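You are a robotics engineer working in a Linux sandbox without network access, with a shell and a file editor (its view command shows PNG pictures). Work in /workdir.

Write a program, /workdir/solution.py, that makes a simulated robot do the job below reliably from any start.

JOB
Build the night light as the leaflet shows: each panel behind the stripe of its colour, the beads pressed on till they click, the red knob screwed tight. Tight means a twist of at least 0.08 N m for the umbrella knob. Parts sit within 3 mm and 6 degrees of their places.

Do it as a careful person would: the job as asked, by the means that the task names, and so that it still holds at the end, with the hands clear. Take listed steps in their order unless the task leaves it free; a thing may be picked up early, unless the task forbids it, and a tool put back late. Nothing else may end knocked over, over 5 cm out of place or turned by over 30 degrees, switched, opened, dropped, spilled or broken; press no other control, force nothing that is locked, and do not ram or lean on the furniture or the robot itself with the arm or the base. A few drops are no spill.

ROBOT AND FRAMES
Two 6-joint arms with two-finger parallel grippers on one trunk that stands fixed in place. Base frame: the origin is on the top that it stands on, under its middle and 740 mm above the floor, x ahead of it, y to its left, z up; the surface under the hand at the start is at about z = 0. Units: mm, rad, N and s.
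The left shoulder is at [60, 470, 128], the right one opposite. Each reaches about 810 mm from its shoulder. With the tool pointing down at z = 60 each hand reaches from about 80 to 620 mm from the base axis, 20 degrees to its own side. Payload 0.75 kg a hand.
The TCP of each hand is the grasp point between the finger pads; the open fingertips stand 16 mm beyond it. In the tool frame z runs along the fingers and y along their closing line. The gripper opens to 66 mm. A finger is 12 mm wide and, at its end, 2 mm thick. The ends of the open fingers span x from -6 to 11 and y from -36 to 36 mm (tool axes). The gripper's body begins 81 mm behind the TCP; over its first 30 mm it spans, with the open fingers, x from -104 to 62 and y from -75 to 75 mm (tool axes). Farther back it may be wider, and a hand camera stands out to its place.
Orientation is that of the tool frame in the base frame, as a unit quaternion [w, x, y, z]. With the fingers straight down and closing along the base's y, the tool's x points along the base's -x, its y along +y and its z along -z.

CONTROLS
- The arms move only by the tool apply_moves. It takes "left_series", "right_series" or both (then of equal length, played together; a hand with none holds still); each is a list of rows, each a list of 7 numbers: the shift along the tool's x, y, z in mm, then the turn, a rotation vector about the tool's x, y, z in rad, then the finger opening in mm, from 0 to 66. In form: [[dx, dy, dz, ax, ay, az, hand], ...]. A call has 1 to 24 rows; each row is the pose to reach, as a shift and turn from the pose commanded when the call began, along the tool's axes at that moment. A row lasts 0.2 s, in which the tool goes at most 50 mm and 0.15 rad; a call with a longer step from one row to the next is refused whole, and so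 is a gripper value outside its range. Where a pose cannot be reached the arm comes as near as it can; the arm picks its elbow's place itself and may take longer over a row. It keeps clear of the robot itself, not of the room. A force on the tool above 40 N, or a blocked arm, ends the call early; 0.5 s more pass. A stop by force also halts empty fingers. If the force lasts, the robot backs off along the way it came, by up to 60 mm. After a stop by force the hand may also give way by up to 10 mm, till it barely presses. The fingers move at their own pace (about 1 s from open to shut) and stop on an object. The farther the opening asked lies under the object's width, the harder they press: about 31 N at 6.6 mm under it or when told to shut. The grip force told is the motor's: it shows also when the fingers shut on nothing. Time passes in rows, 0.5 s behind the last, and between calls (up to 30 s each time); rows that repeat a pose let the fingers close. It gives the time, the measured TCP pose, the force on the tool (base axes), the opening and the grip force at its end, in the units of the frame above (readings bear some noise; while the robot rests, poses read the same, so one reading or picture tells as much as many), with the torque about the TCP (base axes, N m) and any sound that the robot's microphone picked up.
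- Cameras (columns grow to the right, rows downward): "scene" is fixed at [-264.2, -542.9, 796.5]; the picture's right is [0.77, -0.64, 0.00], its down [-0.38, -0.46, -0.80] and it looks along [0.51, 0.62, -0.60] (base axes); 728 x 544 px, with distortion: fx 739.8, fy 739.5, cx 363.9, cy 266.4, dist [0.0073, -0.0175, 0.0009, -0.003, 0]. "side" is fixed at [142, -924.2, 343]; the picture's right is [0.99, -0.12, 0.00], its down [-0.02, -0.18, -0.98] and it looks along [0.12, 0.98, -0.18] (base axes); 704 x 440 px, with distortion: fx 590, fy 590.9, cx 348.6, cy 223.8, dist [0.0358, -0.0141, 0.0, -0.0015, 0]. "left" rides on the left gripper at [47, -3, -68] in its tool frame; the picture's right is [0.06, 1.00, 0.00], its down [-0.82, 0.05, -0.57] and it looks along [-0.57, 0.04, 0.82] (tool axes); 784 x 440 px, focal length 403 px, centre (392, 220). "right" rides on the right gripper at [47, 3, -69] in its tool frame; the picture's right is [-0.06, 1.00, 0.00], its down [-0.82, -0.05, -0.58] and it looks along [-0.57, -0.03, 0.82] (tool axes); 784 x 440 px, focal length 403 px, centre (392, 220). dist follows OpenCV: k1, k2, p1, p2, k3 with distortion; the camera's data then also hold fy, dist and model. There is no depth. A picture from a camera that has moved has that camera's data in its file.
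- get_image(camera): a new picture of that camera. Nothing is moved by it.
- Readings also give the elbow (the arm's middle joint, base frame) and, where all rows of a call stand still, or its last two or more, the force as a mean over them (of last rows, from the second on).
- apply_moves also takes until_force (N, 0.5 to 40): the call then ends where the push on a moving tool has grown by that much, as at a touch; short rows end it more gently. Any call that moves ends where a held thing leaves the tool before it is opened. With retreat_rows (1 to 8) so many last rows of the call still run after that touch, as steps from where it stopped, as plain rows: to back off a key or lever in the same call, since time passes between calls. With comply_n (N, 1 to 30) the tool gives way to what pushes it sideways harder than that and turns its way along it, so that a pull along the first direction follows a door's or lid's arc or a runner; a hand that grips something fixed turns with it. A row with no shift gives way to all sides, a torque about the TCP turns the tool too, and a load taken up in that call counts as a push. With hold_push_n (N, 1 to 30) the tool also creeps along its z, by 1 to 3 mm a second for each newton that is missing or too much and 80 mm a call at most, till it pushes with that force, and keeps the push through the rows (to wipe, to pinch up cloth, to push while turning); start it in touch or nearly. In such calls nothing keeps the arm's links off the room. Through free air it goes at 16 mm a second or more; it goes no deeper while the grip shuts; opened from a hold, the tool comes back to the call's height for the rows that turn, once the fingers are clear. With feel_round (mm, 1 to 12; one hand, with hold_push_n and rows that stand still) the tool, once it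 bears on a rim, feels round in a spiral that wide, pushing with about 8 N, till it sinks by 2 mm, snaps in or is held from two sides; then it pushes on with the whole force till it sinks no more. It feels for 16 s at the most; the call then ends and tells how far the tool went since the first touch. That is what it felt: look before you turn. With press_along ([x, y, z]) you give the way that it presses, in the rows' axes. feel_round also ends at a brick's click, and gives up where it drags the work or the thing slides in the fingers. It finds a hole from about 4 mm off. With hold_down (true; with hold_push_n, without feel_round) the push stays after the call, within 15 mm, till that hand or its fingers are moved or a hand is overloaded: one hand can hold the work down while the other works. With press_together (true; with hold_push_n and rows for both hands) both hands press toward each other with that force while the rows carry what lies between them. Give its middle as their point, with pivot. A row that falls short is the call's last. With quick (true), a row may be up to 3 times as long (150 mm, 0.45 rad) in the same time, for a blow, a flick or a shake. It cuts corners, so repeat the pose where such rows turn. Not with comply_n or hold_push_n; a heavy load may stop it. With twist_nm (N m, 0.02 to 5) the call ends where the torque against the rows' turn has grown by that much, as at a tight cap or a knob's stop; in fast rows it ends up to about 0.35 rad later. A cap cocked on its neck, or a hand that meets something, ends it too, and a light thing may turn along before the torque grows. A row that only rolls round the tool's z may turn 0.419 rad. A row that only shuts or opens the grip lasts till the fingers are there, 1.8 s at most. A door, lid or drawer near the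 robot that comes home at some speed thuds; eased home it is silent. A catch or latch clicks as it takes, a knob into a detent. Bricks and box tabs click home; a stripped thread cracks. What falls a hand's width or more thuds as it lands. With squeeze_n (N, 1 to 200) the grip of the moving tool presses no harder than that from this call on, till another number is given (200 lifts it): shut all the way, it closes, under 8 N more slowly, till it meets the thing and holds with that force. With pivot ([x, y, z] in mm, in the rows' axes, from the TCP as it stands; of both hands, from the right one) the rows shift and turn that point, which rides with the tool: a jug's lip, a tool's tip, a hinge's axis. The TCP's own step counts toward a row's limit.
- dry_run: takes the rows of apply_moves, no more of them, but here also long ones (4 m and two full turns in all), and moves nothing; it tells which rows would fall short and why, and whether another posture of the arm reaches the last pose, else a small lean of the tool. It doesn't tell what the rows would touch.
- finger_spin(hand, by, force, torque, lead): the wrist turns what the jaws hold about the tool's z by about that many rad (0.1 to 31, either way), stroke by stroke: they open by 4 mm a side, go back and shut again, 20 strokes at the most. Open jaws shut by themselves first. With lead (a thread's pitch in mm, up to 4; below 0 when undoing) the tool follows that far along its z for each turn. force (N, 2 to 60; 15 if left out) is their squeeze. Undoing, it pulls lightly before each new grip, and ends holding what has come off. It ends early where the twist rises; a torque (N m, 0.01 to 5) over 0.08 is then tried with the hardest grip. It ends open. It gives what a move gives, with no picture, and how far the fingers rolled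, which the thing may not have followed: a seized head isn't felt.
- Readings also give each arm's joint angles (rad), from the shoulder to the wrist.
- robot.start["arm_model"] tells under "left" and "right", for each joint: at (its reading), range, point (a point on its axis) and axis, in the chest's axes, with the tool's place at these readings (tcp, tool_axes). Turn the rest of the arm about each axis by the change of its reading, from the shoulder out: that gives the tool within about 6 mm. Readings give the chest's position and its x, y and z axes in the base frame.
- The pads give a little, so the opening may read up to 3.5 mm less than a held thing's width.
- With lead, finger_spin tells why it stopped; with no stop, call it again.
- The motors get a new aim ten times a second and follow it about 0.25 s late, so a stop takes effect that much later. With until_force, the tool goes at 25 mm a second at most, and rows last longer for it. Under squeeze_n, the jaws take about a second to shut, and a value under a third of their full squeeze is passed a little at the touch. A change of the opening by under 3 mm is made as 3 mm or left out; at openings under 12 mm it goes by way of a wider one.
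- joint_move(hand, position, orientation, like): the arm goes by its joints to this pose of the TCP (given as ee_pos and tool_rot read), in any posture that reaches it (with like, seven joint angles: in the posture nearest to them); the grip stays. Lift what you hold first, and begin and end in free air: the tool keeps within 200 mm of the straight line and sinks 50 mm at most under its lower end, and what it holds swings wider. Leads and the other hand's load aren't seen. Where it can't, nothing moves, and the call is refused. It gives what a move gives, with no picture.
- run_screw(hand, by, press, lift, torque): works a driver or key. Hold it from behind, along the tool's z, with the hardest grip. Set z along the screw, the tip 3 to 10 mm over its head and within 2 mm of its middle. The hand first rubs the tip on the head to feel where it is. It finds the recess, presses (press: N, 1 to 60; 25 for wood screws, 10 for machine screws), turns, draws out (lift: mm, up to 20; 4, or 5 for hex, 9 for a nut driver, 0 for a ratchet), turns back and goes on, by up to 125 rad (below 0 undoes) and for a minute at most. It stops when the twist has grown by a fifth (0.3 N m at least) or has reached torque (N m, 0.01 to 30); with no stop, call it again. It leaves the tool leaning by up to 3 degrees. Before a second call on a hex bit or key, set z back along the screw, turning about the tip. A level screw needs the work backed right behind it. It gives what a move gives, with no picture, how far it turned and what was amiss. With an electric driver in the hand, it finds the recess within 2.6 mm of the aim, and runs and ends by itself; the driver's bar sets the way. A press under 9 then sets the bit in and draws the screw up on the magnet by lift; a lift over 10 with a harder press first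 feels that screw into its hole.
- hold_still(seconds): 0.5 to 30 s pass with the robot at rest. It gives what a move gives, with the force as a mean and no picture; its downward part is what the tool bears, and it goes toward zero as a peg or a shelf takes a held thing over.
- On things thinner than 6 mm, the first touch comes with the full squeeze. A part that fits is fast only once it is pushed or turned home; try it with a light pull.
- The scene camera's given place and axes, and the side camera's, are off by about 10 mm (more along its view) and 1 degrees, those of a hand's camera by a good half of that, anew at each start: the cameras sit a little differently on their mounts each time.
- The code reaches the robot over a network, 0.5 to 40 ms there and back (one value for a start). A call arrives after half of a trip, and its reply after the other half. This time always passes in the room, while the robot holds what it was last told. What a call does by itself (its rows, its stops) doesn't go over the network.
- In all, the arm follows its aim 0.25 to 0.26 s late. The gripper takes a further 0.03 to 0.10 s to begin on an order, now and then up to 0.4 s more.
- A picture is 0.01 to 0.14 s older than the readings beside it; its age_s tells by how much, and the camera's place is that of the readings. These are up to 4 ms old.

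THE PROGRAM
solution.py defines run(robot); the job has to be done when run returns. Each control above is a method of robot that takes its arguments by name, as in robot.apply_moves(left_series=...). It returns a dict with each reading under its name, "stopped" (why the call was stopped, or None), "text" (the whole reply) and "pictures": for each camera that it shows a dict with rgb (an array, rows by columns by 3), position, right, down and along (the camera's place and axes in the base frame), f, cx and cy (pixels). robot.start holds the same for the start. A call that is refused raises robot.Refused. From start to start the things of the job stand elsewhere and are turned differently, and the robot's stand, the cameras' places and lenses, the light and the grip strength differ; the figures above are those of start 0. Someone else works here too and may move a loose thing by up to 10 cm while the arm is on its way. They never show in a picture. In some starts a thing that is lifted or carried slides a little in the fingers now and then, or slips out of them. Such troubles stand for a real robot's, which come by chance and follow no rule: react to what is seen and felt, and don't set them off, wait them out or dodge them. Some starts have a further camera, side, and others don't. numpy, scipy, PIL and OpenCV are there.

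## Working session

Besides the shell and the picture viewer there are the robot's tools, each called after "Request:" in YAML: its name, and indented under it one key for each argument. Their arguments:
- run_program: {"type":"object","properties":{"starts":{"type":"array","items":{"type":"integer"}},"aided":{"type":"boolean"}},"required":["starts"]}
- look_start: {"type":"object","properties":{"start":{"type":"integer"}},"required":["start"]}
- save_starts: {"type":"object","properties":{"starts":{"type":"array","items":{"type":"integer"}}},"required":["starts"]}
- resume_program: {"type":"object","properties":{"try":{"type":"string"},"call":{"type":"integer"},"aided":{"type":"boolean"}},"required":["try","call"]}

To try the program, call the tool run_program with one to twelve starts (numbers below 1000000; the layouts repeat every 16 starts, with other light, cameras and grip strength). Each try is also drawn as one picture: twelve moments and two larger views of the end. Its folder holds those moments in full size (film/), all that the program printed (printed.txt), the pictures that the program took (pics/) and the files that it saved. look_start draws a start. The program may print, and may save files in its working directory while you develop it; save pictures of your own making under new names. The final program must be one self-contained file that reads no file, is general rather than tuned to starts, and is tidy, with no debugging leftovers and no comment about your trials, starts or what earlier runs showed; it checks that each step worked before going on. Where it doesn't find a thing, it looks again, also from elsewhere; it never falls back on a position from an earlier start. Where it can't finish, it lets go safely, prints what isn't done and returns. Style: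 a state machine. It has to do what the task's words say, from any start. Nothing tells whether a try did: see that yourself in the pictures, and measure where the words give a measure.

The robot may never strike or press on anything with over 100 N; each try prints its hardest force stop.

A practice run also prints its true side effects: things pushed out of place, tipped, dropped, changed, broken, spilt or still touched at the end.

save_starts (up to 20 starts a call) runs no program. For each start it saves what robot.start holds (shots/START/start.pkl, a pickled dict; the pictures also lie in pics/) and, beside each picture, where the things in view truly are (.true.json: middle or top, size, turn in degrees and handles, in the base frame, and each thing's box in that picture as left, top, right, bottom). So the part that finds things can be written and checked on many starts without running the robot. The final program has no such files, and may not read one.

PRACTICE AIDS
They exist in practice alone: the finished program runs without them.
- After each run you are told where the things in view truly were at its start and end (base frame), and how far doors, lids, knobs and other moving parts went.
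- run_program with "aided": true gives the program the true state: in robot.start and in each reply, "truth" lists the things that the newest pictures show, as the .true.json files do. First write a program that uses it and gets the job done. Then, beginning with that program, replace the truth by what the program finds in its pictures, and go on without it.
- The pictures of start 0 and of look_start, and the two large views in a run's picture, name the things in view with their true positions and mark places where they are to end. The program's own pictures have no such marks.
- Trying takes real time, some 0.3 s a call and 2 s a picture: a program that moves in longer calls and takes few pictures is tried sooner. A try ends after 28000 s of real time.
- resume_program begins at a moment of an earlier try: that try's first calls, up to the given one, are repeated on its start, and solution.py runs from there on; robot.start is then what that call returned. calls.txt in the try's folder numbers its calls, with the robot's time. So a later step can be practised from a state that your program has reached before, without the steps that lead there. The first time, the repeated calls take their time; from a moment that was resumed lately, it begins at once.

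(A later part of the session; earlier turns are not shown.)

View /workdir/v/a.png

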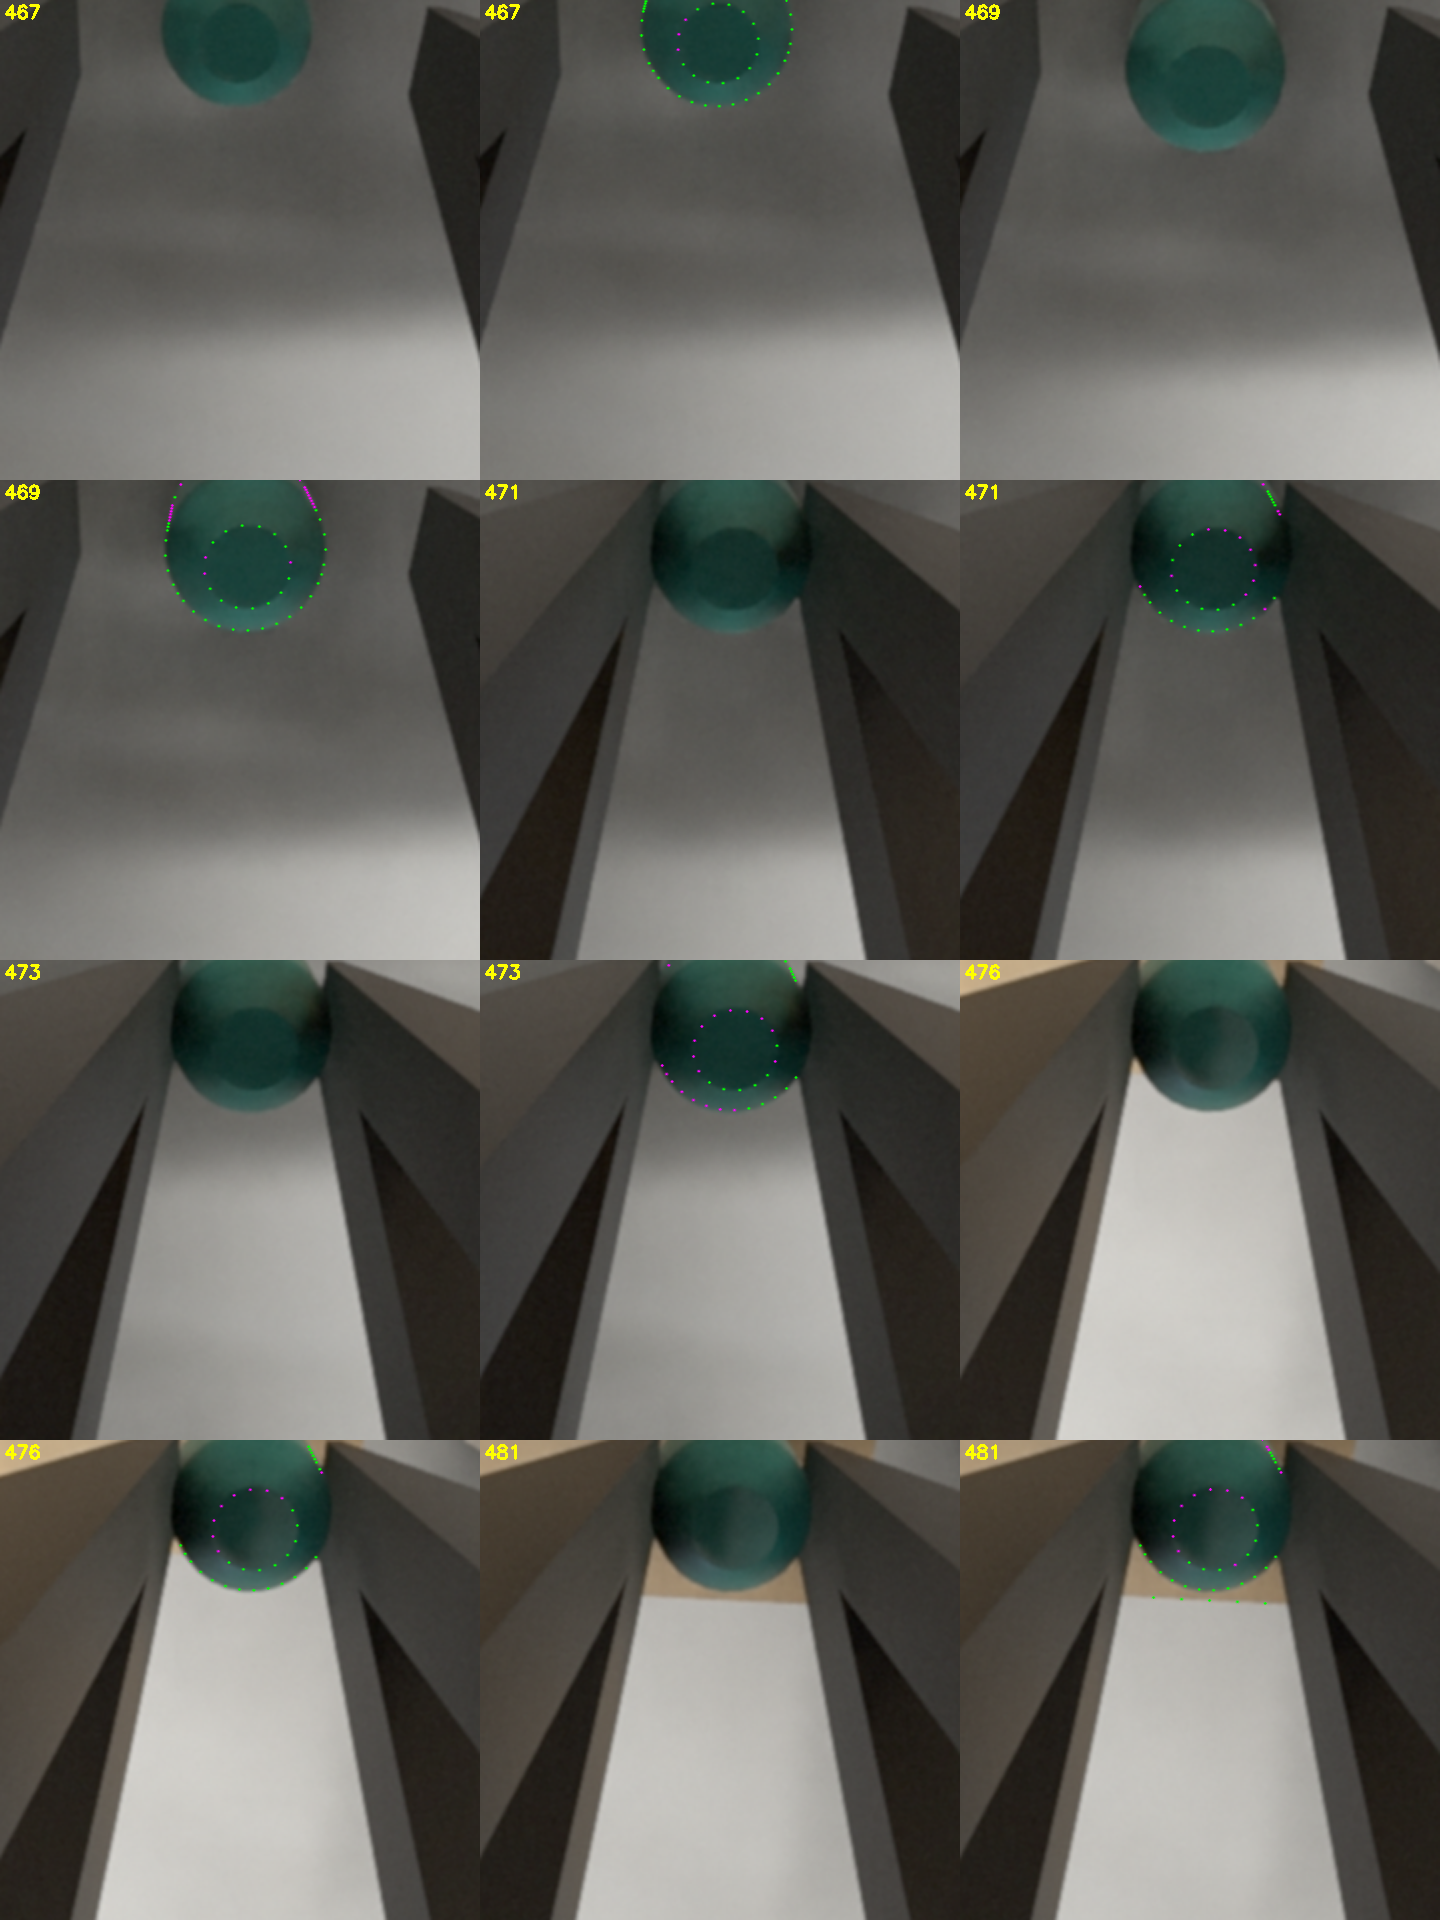

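```bash
cd /workdir; ls; ls src dev keep; wc -l src/*; cat src/70_job*
```

```text
dev
keep
pics
runs
shots
solution.py
src
start0
v
dev:
S.py
__pycache__
an1.py
an10.py
an2.py
an3.py
an4.py
an5.py
an6.py
an6b.py
an7.py
an8.py
an9.py
brief.sh
build.py
cal0.pkl
cal16.pkl
cal3.pkl
cal_dev.py
ed.py
eng0.py
exp1.py
exp2.py
exp2b.py
exp3.py
exp4.py
exp5.py
harness.py
k1.py
k2.py
k3.py
lib0.py
mock.py
mont.py
mounts.pkl
prep.pkl
rep.py
seq.sh
sheet.py
show.py
slides.py
sum.sh
t1.py
t10.py
t11.py
t11b.py
t12.py
t13.py
t14.py
t15.py
t16.py
t17.py
t18.py
t19.py
t2.py
t20.py
t21.py
t22.py
t23.py
t24.py
t25.py
t26.py
t27.py
t28.py
t29.py
t3.py
t30.py
t31.py
t32.py
t33.py
t34.py
t35.py
t36.py
t37.py
t38.py
t4.py
t5.py
t6.py
t7.py
t8.py
t8b.py
t9.py
tour.py
tour2.py
tr.py

keep:
src_024

src:
10_geometry.py
20_shapes.py
25_parts.py
30_vision.py
35_colour.py
37_finder.py
40_arm.py
45_calibration.py
47_motion.py
50_planning.py
55_setup.py
60_bench.py
70_job.py
  107 src/10_geometry.py
  133 src/20_shapes.py
  172 src/25_parts.py
  191 src/30_vision.py
   57 src/35_colour.py
   80 src/37_finder.py
   58 src/40_arm.py
   57 src/45_calibration.py
  213 src/47_motion.py
  125 src/50_planning.py
   72 src/55_setup.py
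  153 src/60_bench.py
  526 src/70_job.py
 1944 total


# --------------------------------------------------------------------- job

TIGHT = 0.2     # N m: well over the twist asked for, and far from stripping the thread
ALL_ROUND = np.arange(24) * 15 * DEG
MOST_TROUBLES, MOST_STEPS = 10, 100     # with one part, before the job is given up


def leaning(yaw, tilt):
    """The pads' frame with the camera looking toward yaw and the fingers leant by tilt, away from it."""
    return hand_pose(0, yaw, rot(Z * yaw) @ Y * -tilt)


def heed(stopped):
    """Treat a stopped move as a trouble."""
    if stopped:
        raise Trouble(f'the move was stopped ({stopped})')


def back_off(kind):
    """How far the hand draws back till its fingertips are well above a part."""
    return max(kind.top - kind.pinch[2] + 14, 55 - kind.pinch[2])


class Job:
    """The state machine: each state does one step and returns the next state."""

    def __init__(self, robot):
        self.robot = robot
        self.arm = Arm(robot, 'left')
        self.bench = None
        self.todo = list(LEAFLET)
        self.part = None            # the part being worked on
        self.grasp = None           # where the hand is to take it, or to have it in its seat
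        self.held = None            # its pose in the hand, while it is held
        self.turn = np.eye(4)       # which way round it goes into its seat
        self.shunned = []           # poses of the hand that led to trouble
        self.tries = self.troubles = self.steps = 0

    def step(self, state):
        """Run a state and return the next: recover after a trouble, give up after too many."""
        self.steps += 1
        try:
            after = state()
        except (Trouble, self.robot.Refused, np.linalg.LinAlgError, cv2.error) as trouble:
            print(f'{self.kind.name if self.todo else "end"}, {state.__name__}: {trouble}')
            self.troubles += 2 if 'force' in str(trouble) else 1
            after = None if state == self.give_up else self.recover
        spent = self.troubles >= MOST_TROUBLES or self.steps >= MOST_STEPS
        return self.give_up if after and spent and after != self.advance else after

    @property
    def kind(self):
        return self.todo[0][0]

    @property
    def load(self):
        return [] if self.held is None else [Body(self.kind.shape, self.arm.hand @ self.held)]

    @property
    def wide(self):
        return min(self.kind.width + 19, OPEN)

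    @property
    def gripping(self):
        return self.held is not None and self.arm.gap > self.kind.width - 3.6

    @property
    def held_straight(self):
        return -self.held[2, 2] > np.cos(5 * DEG)

    @property
    def seat(self):
        """Where the part is aimed: at its seat, and after two misses at one side of it after another."""
        aside = rot(Z * self.tries * 120 * DEG) @ X * self.kind.leeway * (self.tries > 1)
        return shifted(self.bench.seat(*self.todo[0]), aside)

    # Getting about.

    def space(self, opening=0):
        load = None if self.held is None else Body(self.kind.shape, self.held)
        return Space(self.arm, self.bench.bodies(), max(self.arm.gap, opening), load)

    def move(self, *goals, **how):
        heed(self.arm.move(*goals, **how))

    def travel(self, goal, opening=None):
        """Go to a pose by a way that keeps clear of all that is known."""
        way = self.space(opening or 0).route(goal)
        if way is None:
            raise Trouble('there is no free way')
        heed(self.arm.follow(way, opening=opening))
        with contextlib.suppress(self.robot.Refused):
            self.arm.jump(goal)

    def get_clear(self, least):
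        """Draw the hand away till there is room round it: straight up with a part, else along the fingers."""
        arm, space = self.arm, self.space()
        ways = [arm.backed(arm.hand, by) if self.held is None else arm.eased(shifted(arm.hand, Z * by))
                for by in least + np.arange(0, 120, 8)]
        self.move(next((way for way in ways if space.clearance(way) >= 6), ways[0]), stride=12)

    def look_from(self, lookouts, most):
        """Pictures from so many of the lookouts, skipping those that cannot be reached."""
        space = self.space(OPEN)
        for lookout in itertools.islice((hand for hand in lookouts if space.clearance(hand) >= 10), most):
            self.travel(lookout, OPEN)
            yield self.arm.look()

    def best_hand(self, options, part, back, opening, marks=None):
        """Of (pose of the hand, cost, tag) the one that is free, handy and lets the camera see the marks."""
        arm, bodies = self.arm, self.bench.bodies(part)
        space, spin = Space(arm, bodies, opening), arm.polar(arm.hand)[5]
        best = None
        for hand, cost, tag in sorted(options, key=lambda option: option[1]):
            if best and cost >= best[0]:
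                break
            if not space.clearance(hand):
                continue
            way = [hand, arm.backed(hand, back / 2), arm.backed(hand, back)]
            clearance = min(10, *map(space.clearance, way))
            if clearance:
                own, elbow = arm.polar(hand)[5], min(arm.posture(stop)[2] for stop in way)
                cost += 10 / clearance - 1 + 0.15 * abs(own - spin) + 0.1 * own ** 2 + 5 * max(0.95 - elbow, 0)
                cost += 1.5 * sum(stretch(hand, other) < 50 for other in self.shunned)
                cost += 0 if marks is None else 5 * (1 - share_in_sight(way[1], marks, bodies))
                if not best or cost < best[0]:
                    best = cost, hand, tag
        return best

    def plan_grasp(self, part):
        """The best way to take a part as (cost, pose of the hand, part); None if there is none."""
        kind = part.kind
        options = []
        for yaw, tilt in itertools.product(kind.flats if len(kind.flats) else ALL_ROUND, span(kind.tilt, 10 * DEG)):
            pinch = rot(Z * yaw) @ kind.pinch
            cost = 4 * abs(tilt) + (kind is ROOF) * np.cos(2 * yaw) ** 2
            options.append((part.pose @ pose(pinch) @ leaning(yaw, tilt) @ inv(PADS), cost, part))
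        marks = carry(part.pose, kind.shape.skin[::9] * [1, 1, 0.8] + 4 * Z)
        return self.best_hand(options, part, back_off(kind), self.wide, marks)

    # The part in the hand.

    def hand_at(self, height):
        """Where the hand has the part that high over its seat."""
        return shifted(self.seat, Z * height) @ self.turn @ inv(self.held)

    def off_seat(self):
        """How far the part in the hand is from its seat."""
        return carry(self.arm.hand, self.held[:3, 3]) - self.seat[:3, 3]

    def check_load(self, view):
        """See how the part lies in the fingers now."""
        if not self.gripping:
            raise Trouble('the part is not in the fingers')
        bodies = [Body(shape, inv(view.hand) @ frame) for shape, frame in self.bench.bodies()]
        before, self.held = self.held, locate_held(view.seen_from(view.hand), self.kind.shape, self.held, bodies).pose
        if stretch(before, self.held) > 8:
            self.grasp = None
            raise Trouble('the part has shifted in the fingers')

    def sight_seat(self):
        """Look at the part in the fingers and at its seat; tells whether the seat showed."""
        view = self.arm.look()
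        self.check_load(view)
        return self.bench.review(view, *self.todo[0], self.load)

    def peek(self, hover):
        """The roof hides its seat: hold it back so that the camera sees past its edge."""
        hand, space = self.hand_at(hover), self.space()
        for back, up in ((90, 0), (90, 25), (130, 25)):
            aside = self.arm.eased(shifted(hand, unit(hand[:3, 0] * [1, 1, 0]) * back + Z * up))
            if space.clearance(aside) >= 10:
                self.travel(aside)
                if self.sight_seat():
                    return

    def lower_to(self, height):
        """Lower the part till it is that high over its seat; tells whether it got there."""
        for push in (0, 7):
            self.arm.move(self.hand_at(height), stride=4, push=push)
            self.part.fast = self.kind is BEAD and 'snap' in self.arm.sounds
            if self.part.fast:
                return True
            self.sight_seat()
            short = self.off_seat()[2] - max(height, self.kind.perch)
            if short < 1:
                break
        return short < (1.5 if self.kind is KNOB else 2.5) and norm(self.off_seat()[:2]) < 5

    def hand_over(self, slot=None):
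        """The part is to stay where the hand has it now."""
        part = self.part
        part.pose, self.held, self.tries = self.arm.hand @ self.held, None, 0
        part.slot, part.level = slot, part.kind.rest if slot is None else PLATE_TOP + part.kind.level + part.kind.perch

    def let_go(self, slot=None):
        """Ease off, open the fingers and draw them back."""
        self.move(self.arm.hand)
        self.hand_over(slot)
        self.arm.grip(self.wide)
        self.move(self.arm.backed(self.arm.hand, back_off(self.kind)), stride=14)

    def ways_round(self):
        """The turns about its axis that leave the part as good as it was."""
        free = self.kind is KNOB or not self.kind.period
        yaws = ALL_ROUND if free else np.arange(0, 2 * np.pi - 0.01, self.kind.period)
        return [upright((0, 0, 0), yaw) for yaw in yaws]

    def knob_height(self):
        """See how high the knob stands over its seat; None if it is not to be seen on the stud."""
        knob, seat = self.part, self.bench.seat(KNOB, 0)
        halfway = shifted(seat, Z * KNOB.perch / 2)
        found = locate([self.arm.look()], KNOB, halfway, 3.6, self.bench.bodies(knob), rise=4.8)
        if found.share < 0.5:
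            return None
        knob.pose, knob.level = found.pose, found.pose[2, 3]
        return knob.level - seat[2, 3]

    def tamp(self, bead):
        """Bear down on a bead with the shut fingertips, harder and harder, till it clicks."""
        arm = self.arm

        def over(yaw):
            return hand_pose(carry(bead.pose, Z * BEAD.top), yaw) @ inv(TIPS)

        options = [(over(yaw), 0, yaw) for yaw in ALL_ROUND]
        best = self.best_hand(options, bead, 25, 0, carry(bead.pose, ring(8, 9, 8)))
        if not best:
            raise Trouble('the bead cannot be reached')
        self.travel(shifted(best[1], Z * 25), 0)
        self.bench.refit([arm.look()], bead)
        hand = over(best[2])
        for _ in range(3):
            self.move(shifted(hand, Z * 8), shifted(hand, Z * 2.5), stride=5)
            if norm(arm.hand[:2, 3] - hand[:2, 3]) < 1.2:
                break
        arm.sounds.clear()
        for push in (4, 14, 19, 24, 29):
            stopped = arm.move(hand, push=push)
            bead.fast = 'snap' in arm.sounds
            if stopped or bead.fast or arm.hand[2, 3] < hand[2, 3] - 4:
                break
        self.move(shifted(hand, Z * 28), stride=8)

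    # The states.

    def start(self):
        """Calibrate the arm on the base, and look the table over."""
        park(Arm(self.robot, 'right'))
        plate, views = calibrate(self.arm)
        self.bench = Bench(plate, self.arm.shoulder)
        for lookout in lookouts(self.arm)[1:7][::-1]:
            self.move(lookout)
            views.append(self.arm.look())
        for kind in (POST, *PANELS, LIGHT, ROOF, KNOB, BEAD):
            self.bench.discover(views, kind)
        return self.choose

    def choose(self):
        """Pick the handiest part of the kind that comes next; first one that sits badly in the seat."""
        parts = [part for part in self.bench.waiting(self.kind) if part.pose is not None]
        if not parts:
            return self.seek
        parts = [part for part in parts if part.level != self.kind.rest] or parts
        plans = [plan for plan in map(self.plan_grasp, parts) if plan]
        if not plans:
            for part in parts:
                part.lose(part.pose)
            raise Trouble('the part cannot be reached')
        _, self.grasp, self.part = min(plans, key=lambda plan: plan[0])
        return self.approach

    def seek(self):
        """Look for the part where it was last, then all over the table."""
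        arm, views = self.arm, []
        near = [self.look_from(around(arm.hand, hint * [1, 1, 0], 280), 2) for hint in self.bench.hints(self.kind)]
        far = sorted(lookouts(arm), key=lambda hand: stretch(hand, arm.hand))
        for view in itertools.chain(*near, self.look_from(far, len(far))):
            views.append(view)
            self.bench.discover(views, self.kind)
            if any(part.pose is not None for part in self.bench.waiting(self.kind)):
                return self.choose
        self.troubles += 3
        raise Trouble('the part is nowhere to be seen')

    def approach(self):
        """Go over the part and see whether it is still there."""
        part, before = self.part, self.part.pose
        self.travel(self.arm.backed(self.grasp, back_off(self.kind)), self.wide)
        view = self.arm.look()
        found = locate([view], self.kind, before, 4, self.bench.bodies(part), known=True)
        if found.share < 0.5:
            part.lose(before)
            self.bench.discover([view], self.kind, part.last)
            return self.choose
        part.pose = found.pose
        self.bench.follow(view)
        self.grasp = found.pose @ inv(before) @ self.grasp
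        if part.pose is None or not Space(self.arm, self.bench.bodies(part), self.wide).clearance(self.grasp):
            return self.choose
        return self.take

    def take(self):
        """Put the fingers round the part, shut them, lift it and see that it came along."""
        part, arm = self.part, self.arm
        relative = inv(part.pose) @ self.grasp
        self.move(arm.backed(self.grasp, 8), stride=20)
        if self.bench.refit([arm.look()], part) < 0.4:
            part.lose(part.pose)
            raise Trouble('the part is not between the fingers')
        for _ in range(2):
            goal = arm.backed(part.pose @ relative, 1)
            self.move(goal, stride=4)
            if norm(arm.hand[:3, 3] - goal[:3, 3]) < 1.5:
                break
        self.bench.refit([arm.look()], part)
        arm.grip(0)
        view = arm.look()
        held = inv(view.hand) @ part.pose
        self.held = shifted(held, -Y * held[1, 3])
        self.bench.vacate(part)
        arm.sounds.clear()
        self.check_load(view)
        self.get_clear(22)
        self.check_load(arm.look())
        return self.bring

    def bring(self):
        """Choose which way round the part goes in, and carry it over its seat."""
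        kind, options, self.tries = self.kind, [], 0
        hover = kind.entry + 14 + (PIN_TOP - POST_TOP) * (kind in PANELS)
        for self.turn in self.ways_round():
            if self.arm.posture(self.hand_at(hover)) is not None:
                options.append((self.hand_at(kind.perch), 0, self.turn))
        marks = carry(self.seat, ring(kind.radius, 3, 12))
        best = self.best_hand(options, None, back_off(kind), self.wide, marks)
        if not best or (kind is KNOB and not self.held_straight):
            self.troubles += 1
            return self.set_down
        _, self.grasp, self.turn = best
        if kind is ROOF:
            self.peek(hover)
        self.travel(self.hand_at(hover))
        self.sight_seat()
        return self.line_up

    def set_down(self):
        """Stand the part on a free place from which it can be taken afresh."""
        arm, kind = self.arm, self.kind
        options = []
        for place in self.bench.free_places(kind):
            if again := self.plan_grasp(Part(kind, place)):
                cost = 3 * again[0] + abs(arm.polar(place)[0] - 400) / 50
                stands = [place @ turn for turn in self.ways_round()]
                options += [(shifted(stand, Z * 2) @ inv(self.held), cost, stand) for stand in stands]
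        best = self.best_hand(options, None, back_off(kind), self.wide)
        if not best:
            raise Trouble('there is no place to put the part down')
        self.travel(arm.backed(best[1], 25))
        self.check_load(arm.look())
        self.move(shifted(best[2], -Z) @ inv(self.held), stride=4)
        self.let_go()
        return self.choose

    def line_up(self):
        """Bring the part just over its seat."""
        entry = self.kind.entry
        for _ in range(4):
            self.move(self.hand_at(entry + 8), stride=6)
            self.move(self.hand_at(entry + 2.5), stride=3)
            self.sight_seat()
            if norm(self.off_seat()[:2]) < self.kind.leeway:
                break
        return self.insert

    def insert(self):
        """Lower the part by stages; where it sticks, lift it and line it up again."""
        kind = self.kind
        heights = {max(kind.entry - depth, kind.perch - 1) for depth in (4, 10, 20, 50, 100)}
        for height in sorted(heights, reverse=True):
            if not (self.part.fast or self.lower_to(height)):
                self.tries += 1
                if self.tries > 4:
                    raise Trouble('the part does not go in')
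                self.move(shifted(self.arm.hand, Z * (kind.entry + 8 - self.off_seat()[2])), stride=8)
                return self.line_up
        if kind is KNOB and self.held_straight:
            self.hand_over(0)
            return self.screw
        self.let_go(self.todo[0][1])
        return self.inspect

    def inspect(self):
        """See that the part stayed in its seat when it was let go; in doubt, look from other sides too."""
        part, kind = self.part, self.kind
        sides = self.look_from(around(self.arm.hand, carry(part.pose, Z * 0.8 * kind.top), 200), 3)
        for view in itertools.chain([self.arm.look()], sides):
            self.bench.review(view, *self.todo[0])
            seat = upright(self.bench.seat(*self.todo[0])[:3, 3] + Z * kind.perch, yaw_of(part.pose))
            found = locate_over(view, kind, seat, self.bench.bodies(part))
            off = found.pose[:3, 3] - seat[:3, 3]
            sits = found.share > 0.5 and norm(off[:2]) < 2.5 and abs(off[2]) < 3 and lean_of(found.pose) < 4 * DEG
            if sits or part.fast:
                part.pose = found.pose if sits else seat
                return {BEAD: self.press, KNOB: self.regrip}.get(kind, self.advance)
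        if found.share < 0.5:
            part.lose(seat)
            raise Trouble('the part is not in its seat')
        part.pose, part.level, part.slot = found.pose, found.pose[2, 3], None
        raise Trouble('the part does not sit right')

    def press(self):
        """Press a bead that sits on its pin, unless it has clicked already."""
        bead = self.part
        bead.fast = bead.fast or 'snap' in self.arm.sounds
        if not bead.fast and self.tries < 3:
            self.tries += 1
            self.tamp(bead)
            if not bead.fast:
                return self.inspect
        bead.level = PLATE_TOP + BEAD.level
        return self.advance

    def regrip(self):
        """Put the open fingers round the knob from straight above."""
        arm, knob = self.arm, self.part

        def round_it():
            hands = [hand_pose(carry(knob.pose, Z * 22), yaw_of(knob.pose) + flat) for flat in KNOB.flats]
            return min(hands, key=lambda hand: abs(arm.polar(hand)[5]))

        if norm(arm.hand[:3, 3] - round_it()[:3, 3]) > 15:
            self.travel(shifted(round_it(), Z * 35), self.wide)
            if self.knob_height() is None:
                knob.lose(knob.pose)
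                raise Trouble('the knob is not on the stud')
        self.move(shifted(round_it(), Z * 8), stride=10)
        arm.jump(shifted(round_it(), Z * 6))
        self.move(round_it(), stride=3)
        return self.screw

    def screw(self):
        """Give the knob a few turns; it is done when it is tight and down on the roof."""
        arm = self.arm
        self.tries += 1
        if self.tries > 16:
            print('The knob does not get tight.')
            return self.give_up
        self.part.fast = True
        tight, height = arm.spin(3, TIGHT), self.knob_height()
        if height is None:
            raise Trouble('the knob is not to be seen between the fingers')
        if tight and height < 2:
            arm.jump(shifted(arm.hand, Z * 6))
            self.get_clear(35)
            return self.advance
        if tight:
            arm.spin(-1, 2 * TIGHT)
            self.knob_height()
        return self.regrip

    def advance(self):
        """Go on to the leaflet's next part."""
        self.todo.pop(0)
        self.part, self.grasp, self.shunned = None, None, []
        self.troubles = self.steps = 0
        return self.choose if self.todo else self.finish

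    def finish(self):
        """Press once more on any bead that did not click, and take the hand away."""
        beads = [self.bench.fitted(BEAD, slot) for slot in range(4)]
        for bead in beads:
            if not bead.fast:
                self.tamp(bead)
        self.travel(lookouts(self.arm)[8], OPEN)
        print('The night light is built.' if all(bead.fast for bead in beads) else 'Not done: a bead did not click.')
        return None

    def recover(self):
        """Get the hand clear, then go on from what it still holds."""
        arm, part = self.arm, self.part
        if self.bench is None:
            return self.start
        if self.grasp is not None:
            self.shunned.append(self.grasp)
        if self.held is not None:
            arm.grip(0)
            if not self.gripping:
                part.lose(arm.hand)
                self.held = None
        self.get_clear(25)
        if self.held is not None:
            self.check_load(arm.look())
            return self.bring
        if not self.todo:
            return self.finish
        if part and part.slot is not None:
            return self.regrip if part.kind is KNOB and part.fast else self.inspect
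        if part and part.pose is not None and part.level == part.kind.rest:
            part.lose(part.pose)
        return self.choose

    def give_up(self):
        """Put down what the hand holds, on a free place or else where it is, and take the hand away."""
        print('Not done:', ', '.join(kind.name for kind, _ in self.todo) or 'a bead may not have clicked')
        if self.held is not None:
            with contextlib.suppress(Trouble, self.robot.Refused):
                self.set_down()
        if self.held is not None:
            space, hand = self.space(), self.arm.hand
            while space.clearance(shifted(hand, -Z * 3)):
                hand = shifted(hand, -Z * 3)
            self.arm.move(hand, stride=10)
            self.let_go()
        if self.bench is not None:
            self.get_clear(40)
        return None


def run(robot):
    job = Job(robot)
    state = job.start
    while state:
        state = job.step(state)
```

```bash
cd /workdir; cat src/25_parts.py src/47_motion.py
```

```text
# ------------------------------------------------------------------- parts

WOOD = np.array([220, 175, 120.0])
DARKER, LIGHTER = (-1, -1, -1), (1, 1, 1)
STRIPES = {'blue': (60, 100, 200), 'green': (80, 165, 70), 'yellow': (228, 200, 60), 'pink': (235, 150, 185)}
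PLATE_TOP, POCKET_DEPTH = 18.0, 12.0
CORNER = 42.0
POST_TOP, PIN_TOP = 90.0, 107.0
ROOF_THICKNESS, BOSS_TOP, STUD_TOP, PITCH = 6.0, 21.0, 30.0, 1.0


def make_plate():
    """The base; its frame is on the top face, with x toward the blue stripe."""
    shape = Shape()
    for k, colour in enumerate(STRIPES.values()):
        turn = upright((0, 0, 0), k * QUARTER)
        shape.line(*carry(turn, [(60, -52, -0.9), (60, 52, -0.9)]), (Z, Z), turn[:3, 0], LIGHTER, Shape.MARK, 3)
        shape.mark(carry(turn, rectangle(49, -28, 57, 28, 0.15)), np.log(colour / WOOD), 2)
        shape.mark(carry(turn, rectangle(35.8, 35.8, 48.2, 48.2, -1)), DARKER, 2)
    return shape.mark(ring(20.65, 0, 48), DARKER)


def make_post():
    """Its frame is on the shoulder above the tenon."""
    shape = Shape()
    rib = np.vstack([box((2.43, 2.43, 0), (9.12, 9.12, 89.07)), rectangle(3.37, 3.37, 8.18, 8.18, POST_TOP)])
    for corners in four_times(rib):
        shape.solid(corners, crease=30 * DEG)
    shape.solid(box((-4.3, -4.3, 0), (4.3, 4.3, 89)))
    shape.solid(turned((3.05, 89), (3.05, 104), (1.4, PIN_TOP + 0.1), sides=20))
    return shape.solid(np.vstack([box((-6, -6, -11), (6, 6, 0)), rectangle(-5, -5, 5, 5, -12)])).done()


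def make_panel():
    """Seen edge on, only its short edges tell how it hangs; so they count several times."""
    foot = rectangle(-33.45, -2.05, 33.45, 2.05, 0)
    shape = Shape().solid(np.vstack([box((-36.45, -2.05, 3), (36.45, 2.05, 89)), foot]))
    shape.edges = np.repeat(shape.edges, np.where(np.abs(shape.edges[:, 4]) > 0.9, 5, 1), 0)
    return shape


def make_light():
    shape = Shape().solid(turned((17, 0), (19, 2), (19, 26.4), (17, 28.4)))
    return shape.solid(turned((5.5, 28.4), (6.4, 33), (3, 41)), tone=(0.6, 0.4, -1)).done()


def make_roof():
    shape = Shape().solid(np.vstack([ring(6.5, z, centre=corner) for corner in grid([-53.5, 53.5], [-53.5, 53.5])
                                     for z in (0, ROOF_THICKNESS)]))
    for corner in grid([-CORNER, CORNER], [-CORNER, CORNER]):
        shape.mark(ring(3.75, ROOF_THICKNESS, 16, corner), DARKER)
    shape.solid(turned((12, ROOF_THICKNESS), (12, BOSS_TOP - 1), (11, BOSS_TOP)))
    shape.solid(turned((2.9, BOSS_TOP), (2.9, 29), (1.8, STUD_TOP), sides=16), tone=(-1, 0, 1)).done()
    return shape.band(ring(12.05, ROOF_THICKNESS + 0.05), DARKER).band(ring(12, BOSS_TOP - 1.05), LIGHTER)


def make_bead():
    shape = Shape((-1, 0.2, 0.2)).solid(turned((7.95, 0), (7.95, 12.4), (7.63, 14), (4.1, 17.45)))
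    return shape.mark(ring(4.1, 17.45, 16), (0, 0, 0))


def make_knob():
    """Its frame has the corners of the umbrella on its axes."""
    canopy = turned((23.6, 8.7), (22.6, 17), (16.45, 24.3), (6.2, 28.4), sides=8)
    shape = Shape((1, -0.5, -0.5)).solid(canopy, crease=25 * DEG).solid(turned((10, 0), (10, 8.7)))
    return shape.solid(turned((1.6, 28.4), (1.6, 34.5), sides=12), tone=(0, 0, 0)).done()


PLATE = make_plate()


def block(half_x, half_y, low, high):
    return Shape().solid(box((-half_x, -half_y, low), (half_x, half_y, high)), False)


JIG = block(73, 73, -18, -9).solid(box((-60, -60, -9), (60, 60, -1.8)), False)
POST_RACK, PANEL_RACK = block(26, 26, -16, -0.7), block(49, 22, -3, 9)
TRUNK = Shape().solid(turned((55, 0), (55, 110)), False).solid(turned((32, 110), (32, 600)), False)
ARM_FOOT = Shape().solid(turned((105, 0), (105, 14)), False).solid(turned((65, 14), (65, 170)), False)


@dataclasses.dataclass(eq=False)
class Kind:
    """A kind of part, and how it is found, held and fitted."""

    name: str
    shape: Shape
    signs: list             # points at which it shows a colour, or must not show it
    width: float            # between the fingers
    pinch: tuple            # where the pads take it
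    entry: float            # how far above its seat it first meets it
    leeway: float = 0.8     # how far off to the side it may then be
    perch: float = 0.0      # how far above its seat it stays till it is pressed or screwed home
    level: float = 0.0      # the height of its seat over the base
    period: float = 0.0     # the turn after which it looks the same; 0 if it is round
    flats: tuple = ()       # the turns of the hand that put the pads on faces; any if empty
    tilt: float = 0.0       # how far the hand may lean in taking it
    rest: float = 0.0       # the height of its frame where it waits
    rack: Shape = None      # the piece of rack that it waits in

    @property
    def radius(self):
        return norm(self.shape.corners[:, :2]).max()

    @property
    def top(self):
        return self.shape.corners[:, 2].max()


POST = Kind('post', make_post(),
            [(np.vstack([ring(6, 88, 4), ring(4, 70, 4), [(0, 0, 98)]]), 'timber', True),
             (np.vstack([ring(5, 20, 4), ring(5, 45, 4)]), 'timber', True),
             (np.vstack([ring(20, 100, 8), ring(6, 122, 3)]), 'wood', False)],
            width=18, pinch=(0, 0, 50), entry=12, period=QUARTER, flats=np.arange(4) * QUARTER,
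            rest=16, rack=POST_RACK)
PANELS = [Kind(f'{colour} panel', make_panel(),
               [(grid(span(30, 15), [0], [68, 76, 84]), colour, True), (grid([-43, 43], [0], [84]), colour, False),
                (grid(span(30, 30), [0], [99]), colour, False)],
               width=4, pinch=(-16, 0, 70), entry=POST_TOP, period=np.pi, flats=(0, np.pi),
               rest=3, rack=PANEL_RACK) for colour in STRIPES]
LIGHT = Kind('light', make_light(), [(ring(2.5, 34, 4), 'flame', True), (ring(14, 27, 8), 'pale', True)],
             width=38, pinch=(0, 0, 21), entry=POCKET_DEPTH, leeway=1.3, level=-POCKET_DEPTH, tilt=20 * DEG)
ROOF = Kind('roof', make_roof(),
            [(np.vstack(four_times(grid([53], [-53, -25, 0, 25], [6]))), 'wood', True), (ring(25, 6, 8), 'wood', True),
             (np.vstack(four_times(grid([70], [-45, 0, 45], [0]))), 'wood', False)],
            width=24, pinch=(0, 0, 15), entry=PIN_TOP - POST_TOP, leeway=1.2,
            level=POST_TOP, period=QUARTER, tilt=40 * DEG)
BEAD = Kind('bead', make_bead(), [(ring(4, 9, 6), 'teal', True), (ring(19, 9, 8), 'teal', False)],
            width=16, pinch=(0, 0, 12), entry=PIN_TOP - POST_TOP - ROOF_THICKNESS, leeway=1.1, perch=1.3,
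            level=POST_TOP + ROOF_THICKNESS, tilt=40 * DEG)
KNOB = Kind('knob', make_knob(), [(ring(16, 18, 8), 'red', True), (ring(34, 18, 8), 'red', False)],
            width=43, pinch=(-3.5, 0, 13), entry=STUD_TOP - BOSS_TOP, leeway=1.0, perch=5.6,
            level=POST_TOP + BOSS_TOP, period=np.pi / 4, flats=(np.arange(8) + 0.5) * np.pi / 4, tilt=30 * DEG)

OPEN = 66.0
PADS = pose((3.5, 0, 9))
TIPS = pose((3.7, 0, 14.75))
CAMERA_PLACE = np.array([47.0, -3.0, -69.0])


def make_finger(side):
    """One finger in the tool's frame, with the jaws shut."""
    flip = np.array([1.0, side, 1.0])
    shape = Shape()
    shape.solid(flip * np.vstack([rectangle(-1.3, 0, 8.8, 1.7, 14.75), rectangle(-17.6, 4.4, 17.3, 21.5, -30)]), False)
    shape.solid(flip * np.vstack([rectangle(-17.6, 4.4, 17.3, 21.5, -30), rectangle(-26, 5, 20, 27, -37),
                                  rectangle(-31, 6, 29, 28, -49), rectangle(-27, 6, 30, 28, -81)]), False)
    for start, end, out in (((8.76, -0.07, 14.75), (-1.33, -0.07, 14.75), -Y),
                            ((8.58, 1.72, 14.75), (14.41, 14.98, -15), X + Y),
                            ((-1.33, -0.07, 14.75), (-17.57, 4.42, -30), -X - Y)):
        eye = unit(CAMERA_PLACE)
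        shape.line(flip * start, flip * end, (eye, eye), unit(flip * out), DARKER, Shape.MARK, 1.5)
    return shape


FINGERS = {side: make_finger(side) for side in (-1, 1)}
PALM = np.vstack([grid(np.linspace(-104, 62, 30), span(75, 5), [-81]), grid(np.linspace(35, 70, 8), span(20, 5), [-55]),
                  turned((45, -120), (45, -160), (45, -200), sides=24)])


def fingers_at(hand, gap):
    return [Body(shape, hand @ pose(Y * side * gap / 2)) for side, shape in FINGERS.items()]


def finger_outline(gap):
    """The edges of both fingers that the hand's camera sees."""
    shape = Shape()
    for finger, frame in fingers_at(np.eye(4), gap):
        shape.edges = np.vstack([shape.edges, finger.edges + np.r_[frame[:3, 3], np.zeros(16)]])
    return shape


class Friction:
    """How far each soft joint trails its command, learned from the moves made so far."""

    def __init__(self):
        usual = [[0, 0, 3, 0], [-2.6, -2, 1.7, 1.75], [-9.2, 0, 7.6, 0.3],
                 [0, -1.2, 3.6, 0.15], [1, -0.7, 4, 0.1], [1, 0, 3.6, 0]]
        self.values = np.array(usual) / 1000
        self.doubt = np.tile(np.diag([1.5, 0.4, 1, 0.2]) ** 2 / 1e6, (6, 1, 1))

    @staticmethod
    def terms(torque, ways):
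        return np.c_[np.ones(6), torque, ways, ways * np.abs(torque)]

    def lag(self, torque, ways):
        return (self.terms(torque, ways) * self.values).sum(1)

    def learn(self, torque, ways, lag, moved):
        for joint, terms in enumerate(self.terms(torque, ways)):
            surprise = lag[joint] - terms @ self.values[joint]
            if moved[joint] and abs(surprise) < 0.02:
                pull = self.doubt[joint] @ terms
                gain = pull / (terms @ pull + 0.002 ** 2)
                self.values[joint] += gain * surprise
                self.doubt[joint] += np.diag([0.15, 0, 0.1, 0]) ** 2 / 1e6 - np.outer(gain, pull)


class Trouble(Exception):
    """A step did not go as it should."""


class Arm:
    """One arm, moved and read in true coordinates."""

    WALL_GAP = 113.0
    GIVE = np.array([2.4, 2.4, 2.4, 12, 12, 12]) / 1000     # of each joint, rad per N m

    def __init__(self, robot, side):
        start = robot.start
        self.robot, self.side = robot, side
        chest = pose(start['chest position'], np.array(start['chest axes']).T)
        self.chain = Chain(start['arm_model'][side], chest)
        self.shoulder = self.chain.points[1]
        self.friction = Friction()
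        self.reply = start
        self.mounts = [inv(self.told_pose()) @ camera_pose(start['pictures'][side])]
        self.calibration = Calibration(self.chain, self.mounts[0])
        self.opening = OPEN
        self.command = None
        self.sounds = []
        self.take(start)

    # What the arm tells.

    def reading(self, name):
        return np.array(self.reply[f'{self.side}_{name}'], float)

    def told_pose(self):
        return pose(self.reading('ee_pos'), Rotation.from_quat(np.roll(self.reading('tool_rot'), -1)).as_matrix())

    def take(self, reply):
        """Note the readings of a reply."""
        self.reply = reply
        rough = self.reading('joint angles')[JOINTS]
        exact = self.chain.solve(self.told_pose(), rough)
        self.angles = rough if exact is None else exact
        self.gap = float(self.reading('finger_gap'))
        self.listen(reply)
        if 'commanded pose is now the measured' in reply['text']:
            self.command = self.told_pose()

    def listen(self, reply):
        self.sounds += re.findall('snap|pop|crack|thud', str(reply.get('heard')))

    @property
    def hand(self):
        return self.calibration.hand(self.angles)

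    def angles_at(self, view):
        angles = self.chain.solve(view.told @ inv(self.calibration.told_mount), self.angles)
        return self.angles if angles is None else angles

    def look(self):
        """A picture of the hand's camera, placed where it truly was."""
        reply = self.robot.get_image(camera=self.side)
        self.listen(reply)
        view = View(reply['pictures'][self.side])
        self.mounts.append(inv(self.told_pose()) @ view.told)
        self.angles = self.angles_at(view)
        return self.place_view(view, self.angles)

    def place_view(self, view, angles):
        view.hand = self.calibration.hand(angles)
        view.camera = self.calibration.camera(angles)
        view.blockers = fingers_at(view.hand, self.gap)
        return view

    # Where the arm can go.

    def polar(self, hand):
        """A hand's pose as seen from the shoulder: radius, bearing, height, tilt and spin."""
        dx, dy = hand[:2, 3] - self.shoulder[:2]
        bearing = np.arctan2(dy, dx)
        turn = rot(-Z * bearing) @ hand[:3, :3] @ hand_pose(0)[:3, :3]
        tilt = unit(np.cross(Z, turn[:, 2])) * lean_of(turn)
        return np.r_[np.hypot(dx, dy), bearing, hand[2, 3], tilt[:2], yaw_of(rot(-tilt) @ turn)]

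    def from_polar(self, values):
        radius, bearing, z, roll, pitch, spin = values
        return upright((*self.shoulder[:2], 0), bearing) @ hand_pose((radius, 0, z), spin, (roll, pitch, 0))

    def allows(self, angles):
        """Whether the joints are within their ranges, and the arm is clear of the wall beside it."""
        low, high = self.chain.limits
        swing = angles[0] * np.sign(self.shoulder[1])
        heel = (300 * np.sin(-angles[1]) + 20) * np.sin(swing) + 35 * np.cos(swing)
        return (low + 0.04 < angles).all() and (angles < high - 0.04).all() and angles[2] > 0.5 and heel < self.WALL_GAP

    def posture(self, hand):
        """The joint angles for a pose, or None if the arm cannot get there."""
        _, bearing, *_, spin = self.polar(hand)
        angles = self.calibration.angles(hand, np.array([-bearing, 0.2, 1.8, 0, 1.1, spin]))
        return angles if angles is not None and self.allows(angles) else None

    def eased(self, hand, leans=(4, -4, 8, -8, 14, -14)):
        """The pose, leant in or out by so many degrees if the arm cannot get there otherwise."""
        options = (self.from_polar(self.polar(hand) + [0, 0, 0, 0, lean * DEG, 0]) for lean in (0, *leans))
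        return next((option for option in options if self.posture(option) is not None), hand)

    def backed(self, hand, by):
        return self.eased(hand @ pose(-Z * by))

    def way_to(self, start, goal, stride):
        """Poses from start to goal, a row apart, slower toward the end."""
        first, last = self.polar(start), self.polar(goal)
        change = last - first
        length = norm(change[:3] * [1, max(first[0], last[0]), 1])
        turn = norm(np.r_[change[3:5], max(abs(change[5]), abs(change[5] + change[1]))])
        count = int(np.ceil(max(length / stride, turn / 0.13, 1)))
        stops = np.arange(1, count + 1) / count
        if length / count > 12 or turn / count > 0.05:
            stops = np.r_[stops[:-1], 1 - 0.3 / count, 1]
        return [self.from_polar(first + stop * (last - first)) for stop in stops]

    # Moving.

    def jump(self, goal):
        """Go by the joints; afterwards the commanded pose is known exactly."""
        angles = self.posture(goal)
        if angles is None:
            raise Trouble('a pose is out of reach')
        ways = np.sign(angles - self.angles)
        command = self.chain.forward(angles + self.friction.lag(self.chain.weight(angles), ways))
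        quaternion = np.roll(Rotation.from_matrix(command[:3, :3]).as_quat(), 1)
        reply = self.robot.joint_move(hand=self.side, position=command[:3, 3].tolist(),
                                      orientation=quaternion.tolist(), like=np.insert(angles, 2, 0).tolist())
        self.command = command
        self.take(reply)

    def play(self, commands):
        """Send commanded poses as rows; returns why the call was stopped, if it was."""
        for first in range(0, len(commands), 24):
            lot = commands[first:first + 24]
            rows = [[*untwist(inv(self.command) @ command).tolist(), float(self.opening)] for command in lot]
            reply = self.robot.apply_moves(**{f'{self.side}_series': rows})
            self.command = lot[-1]
            self.take(reply)
            if reply['stopped']:
                return reply['stopped']
        return None

    def move(self, *goals, stride=36.0, **how):
        starts = [self.hand, *goals]
        return self.follow(*[self.way_to(start, goal, stride) for start, goal in zip(starts, goals)], **how)

    def follow(self, *paths, opening=None, push=0.0):
        """Go along the paths with the joints' sag and friction made up for, bearing down with push N."""
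        self.opening = self.opening if opening is None else opening
        commands, angles = [], self.angles
        for path in paths:
            for hand in path:
                ahead = self.calibration.angles(hand, angles)
                if ahead is None:
                    raise Trouble('a move leads out of reach')
                strain = self.GIVE * self.chain.torques(ahead, -Z * push)
                ways = np.clip((ahead + strain - angles) * len(path) / 0.0008, -1, 1)
                lag = self.friction.lag(self.chain.weight(ahead), ways) + strain
                commands += self.rows_to(commands[-1] if commands else self.command, self.chain.forward(ahead + lag))
                angles = ahead
        before = self.angles
        stopped = self.play(commands)
        if not (stopped or push):
            moved = (self.angles - before) * ways > 0.004
            self.friction.learn(self.chain.weight(angles), ways, angles + lag - self.angles, moved)
        return stopped

    @staticmethod
    def rows_to(start, end):
        step = untwist(inv(start) @ end)
        count = int(max(norm(step[:3]) / 49, norm(step[3:]) / 0.147)) + 1
        return [start @ twist(step * (k + 1) / count) for k in range(count)]

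    def grip(self, opening):
        self.opening = opening
        self.play([self.command])

    def spin(self, turns, torque):
        """Turn what stands between the fingers along its thread; tells whether the twist rose to torque."""
        self.take(self.robot.finger_spin(hand=self.side, by=2 * np.pi * turns, force=15, torque=torque,
                                         lead=float(np.copysign(PITCH, turns))))
        self.command, self.opening = self.told_pose(), min(self.gap, OPEN)
        return 'torque asked' in str(self.reply['stopped'])
```

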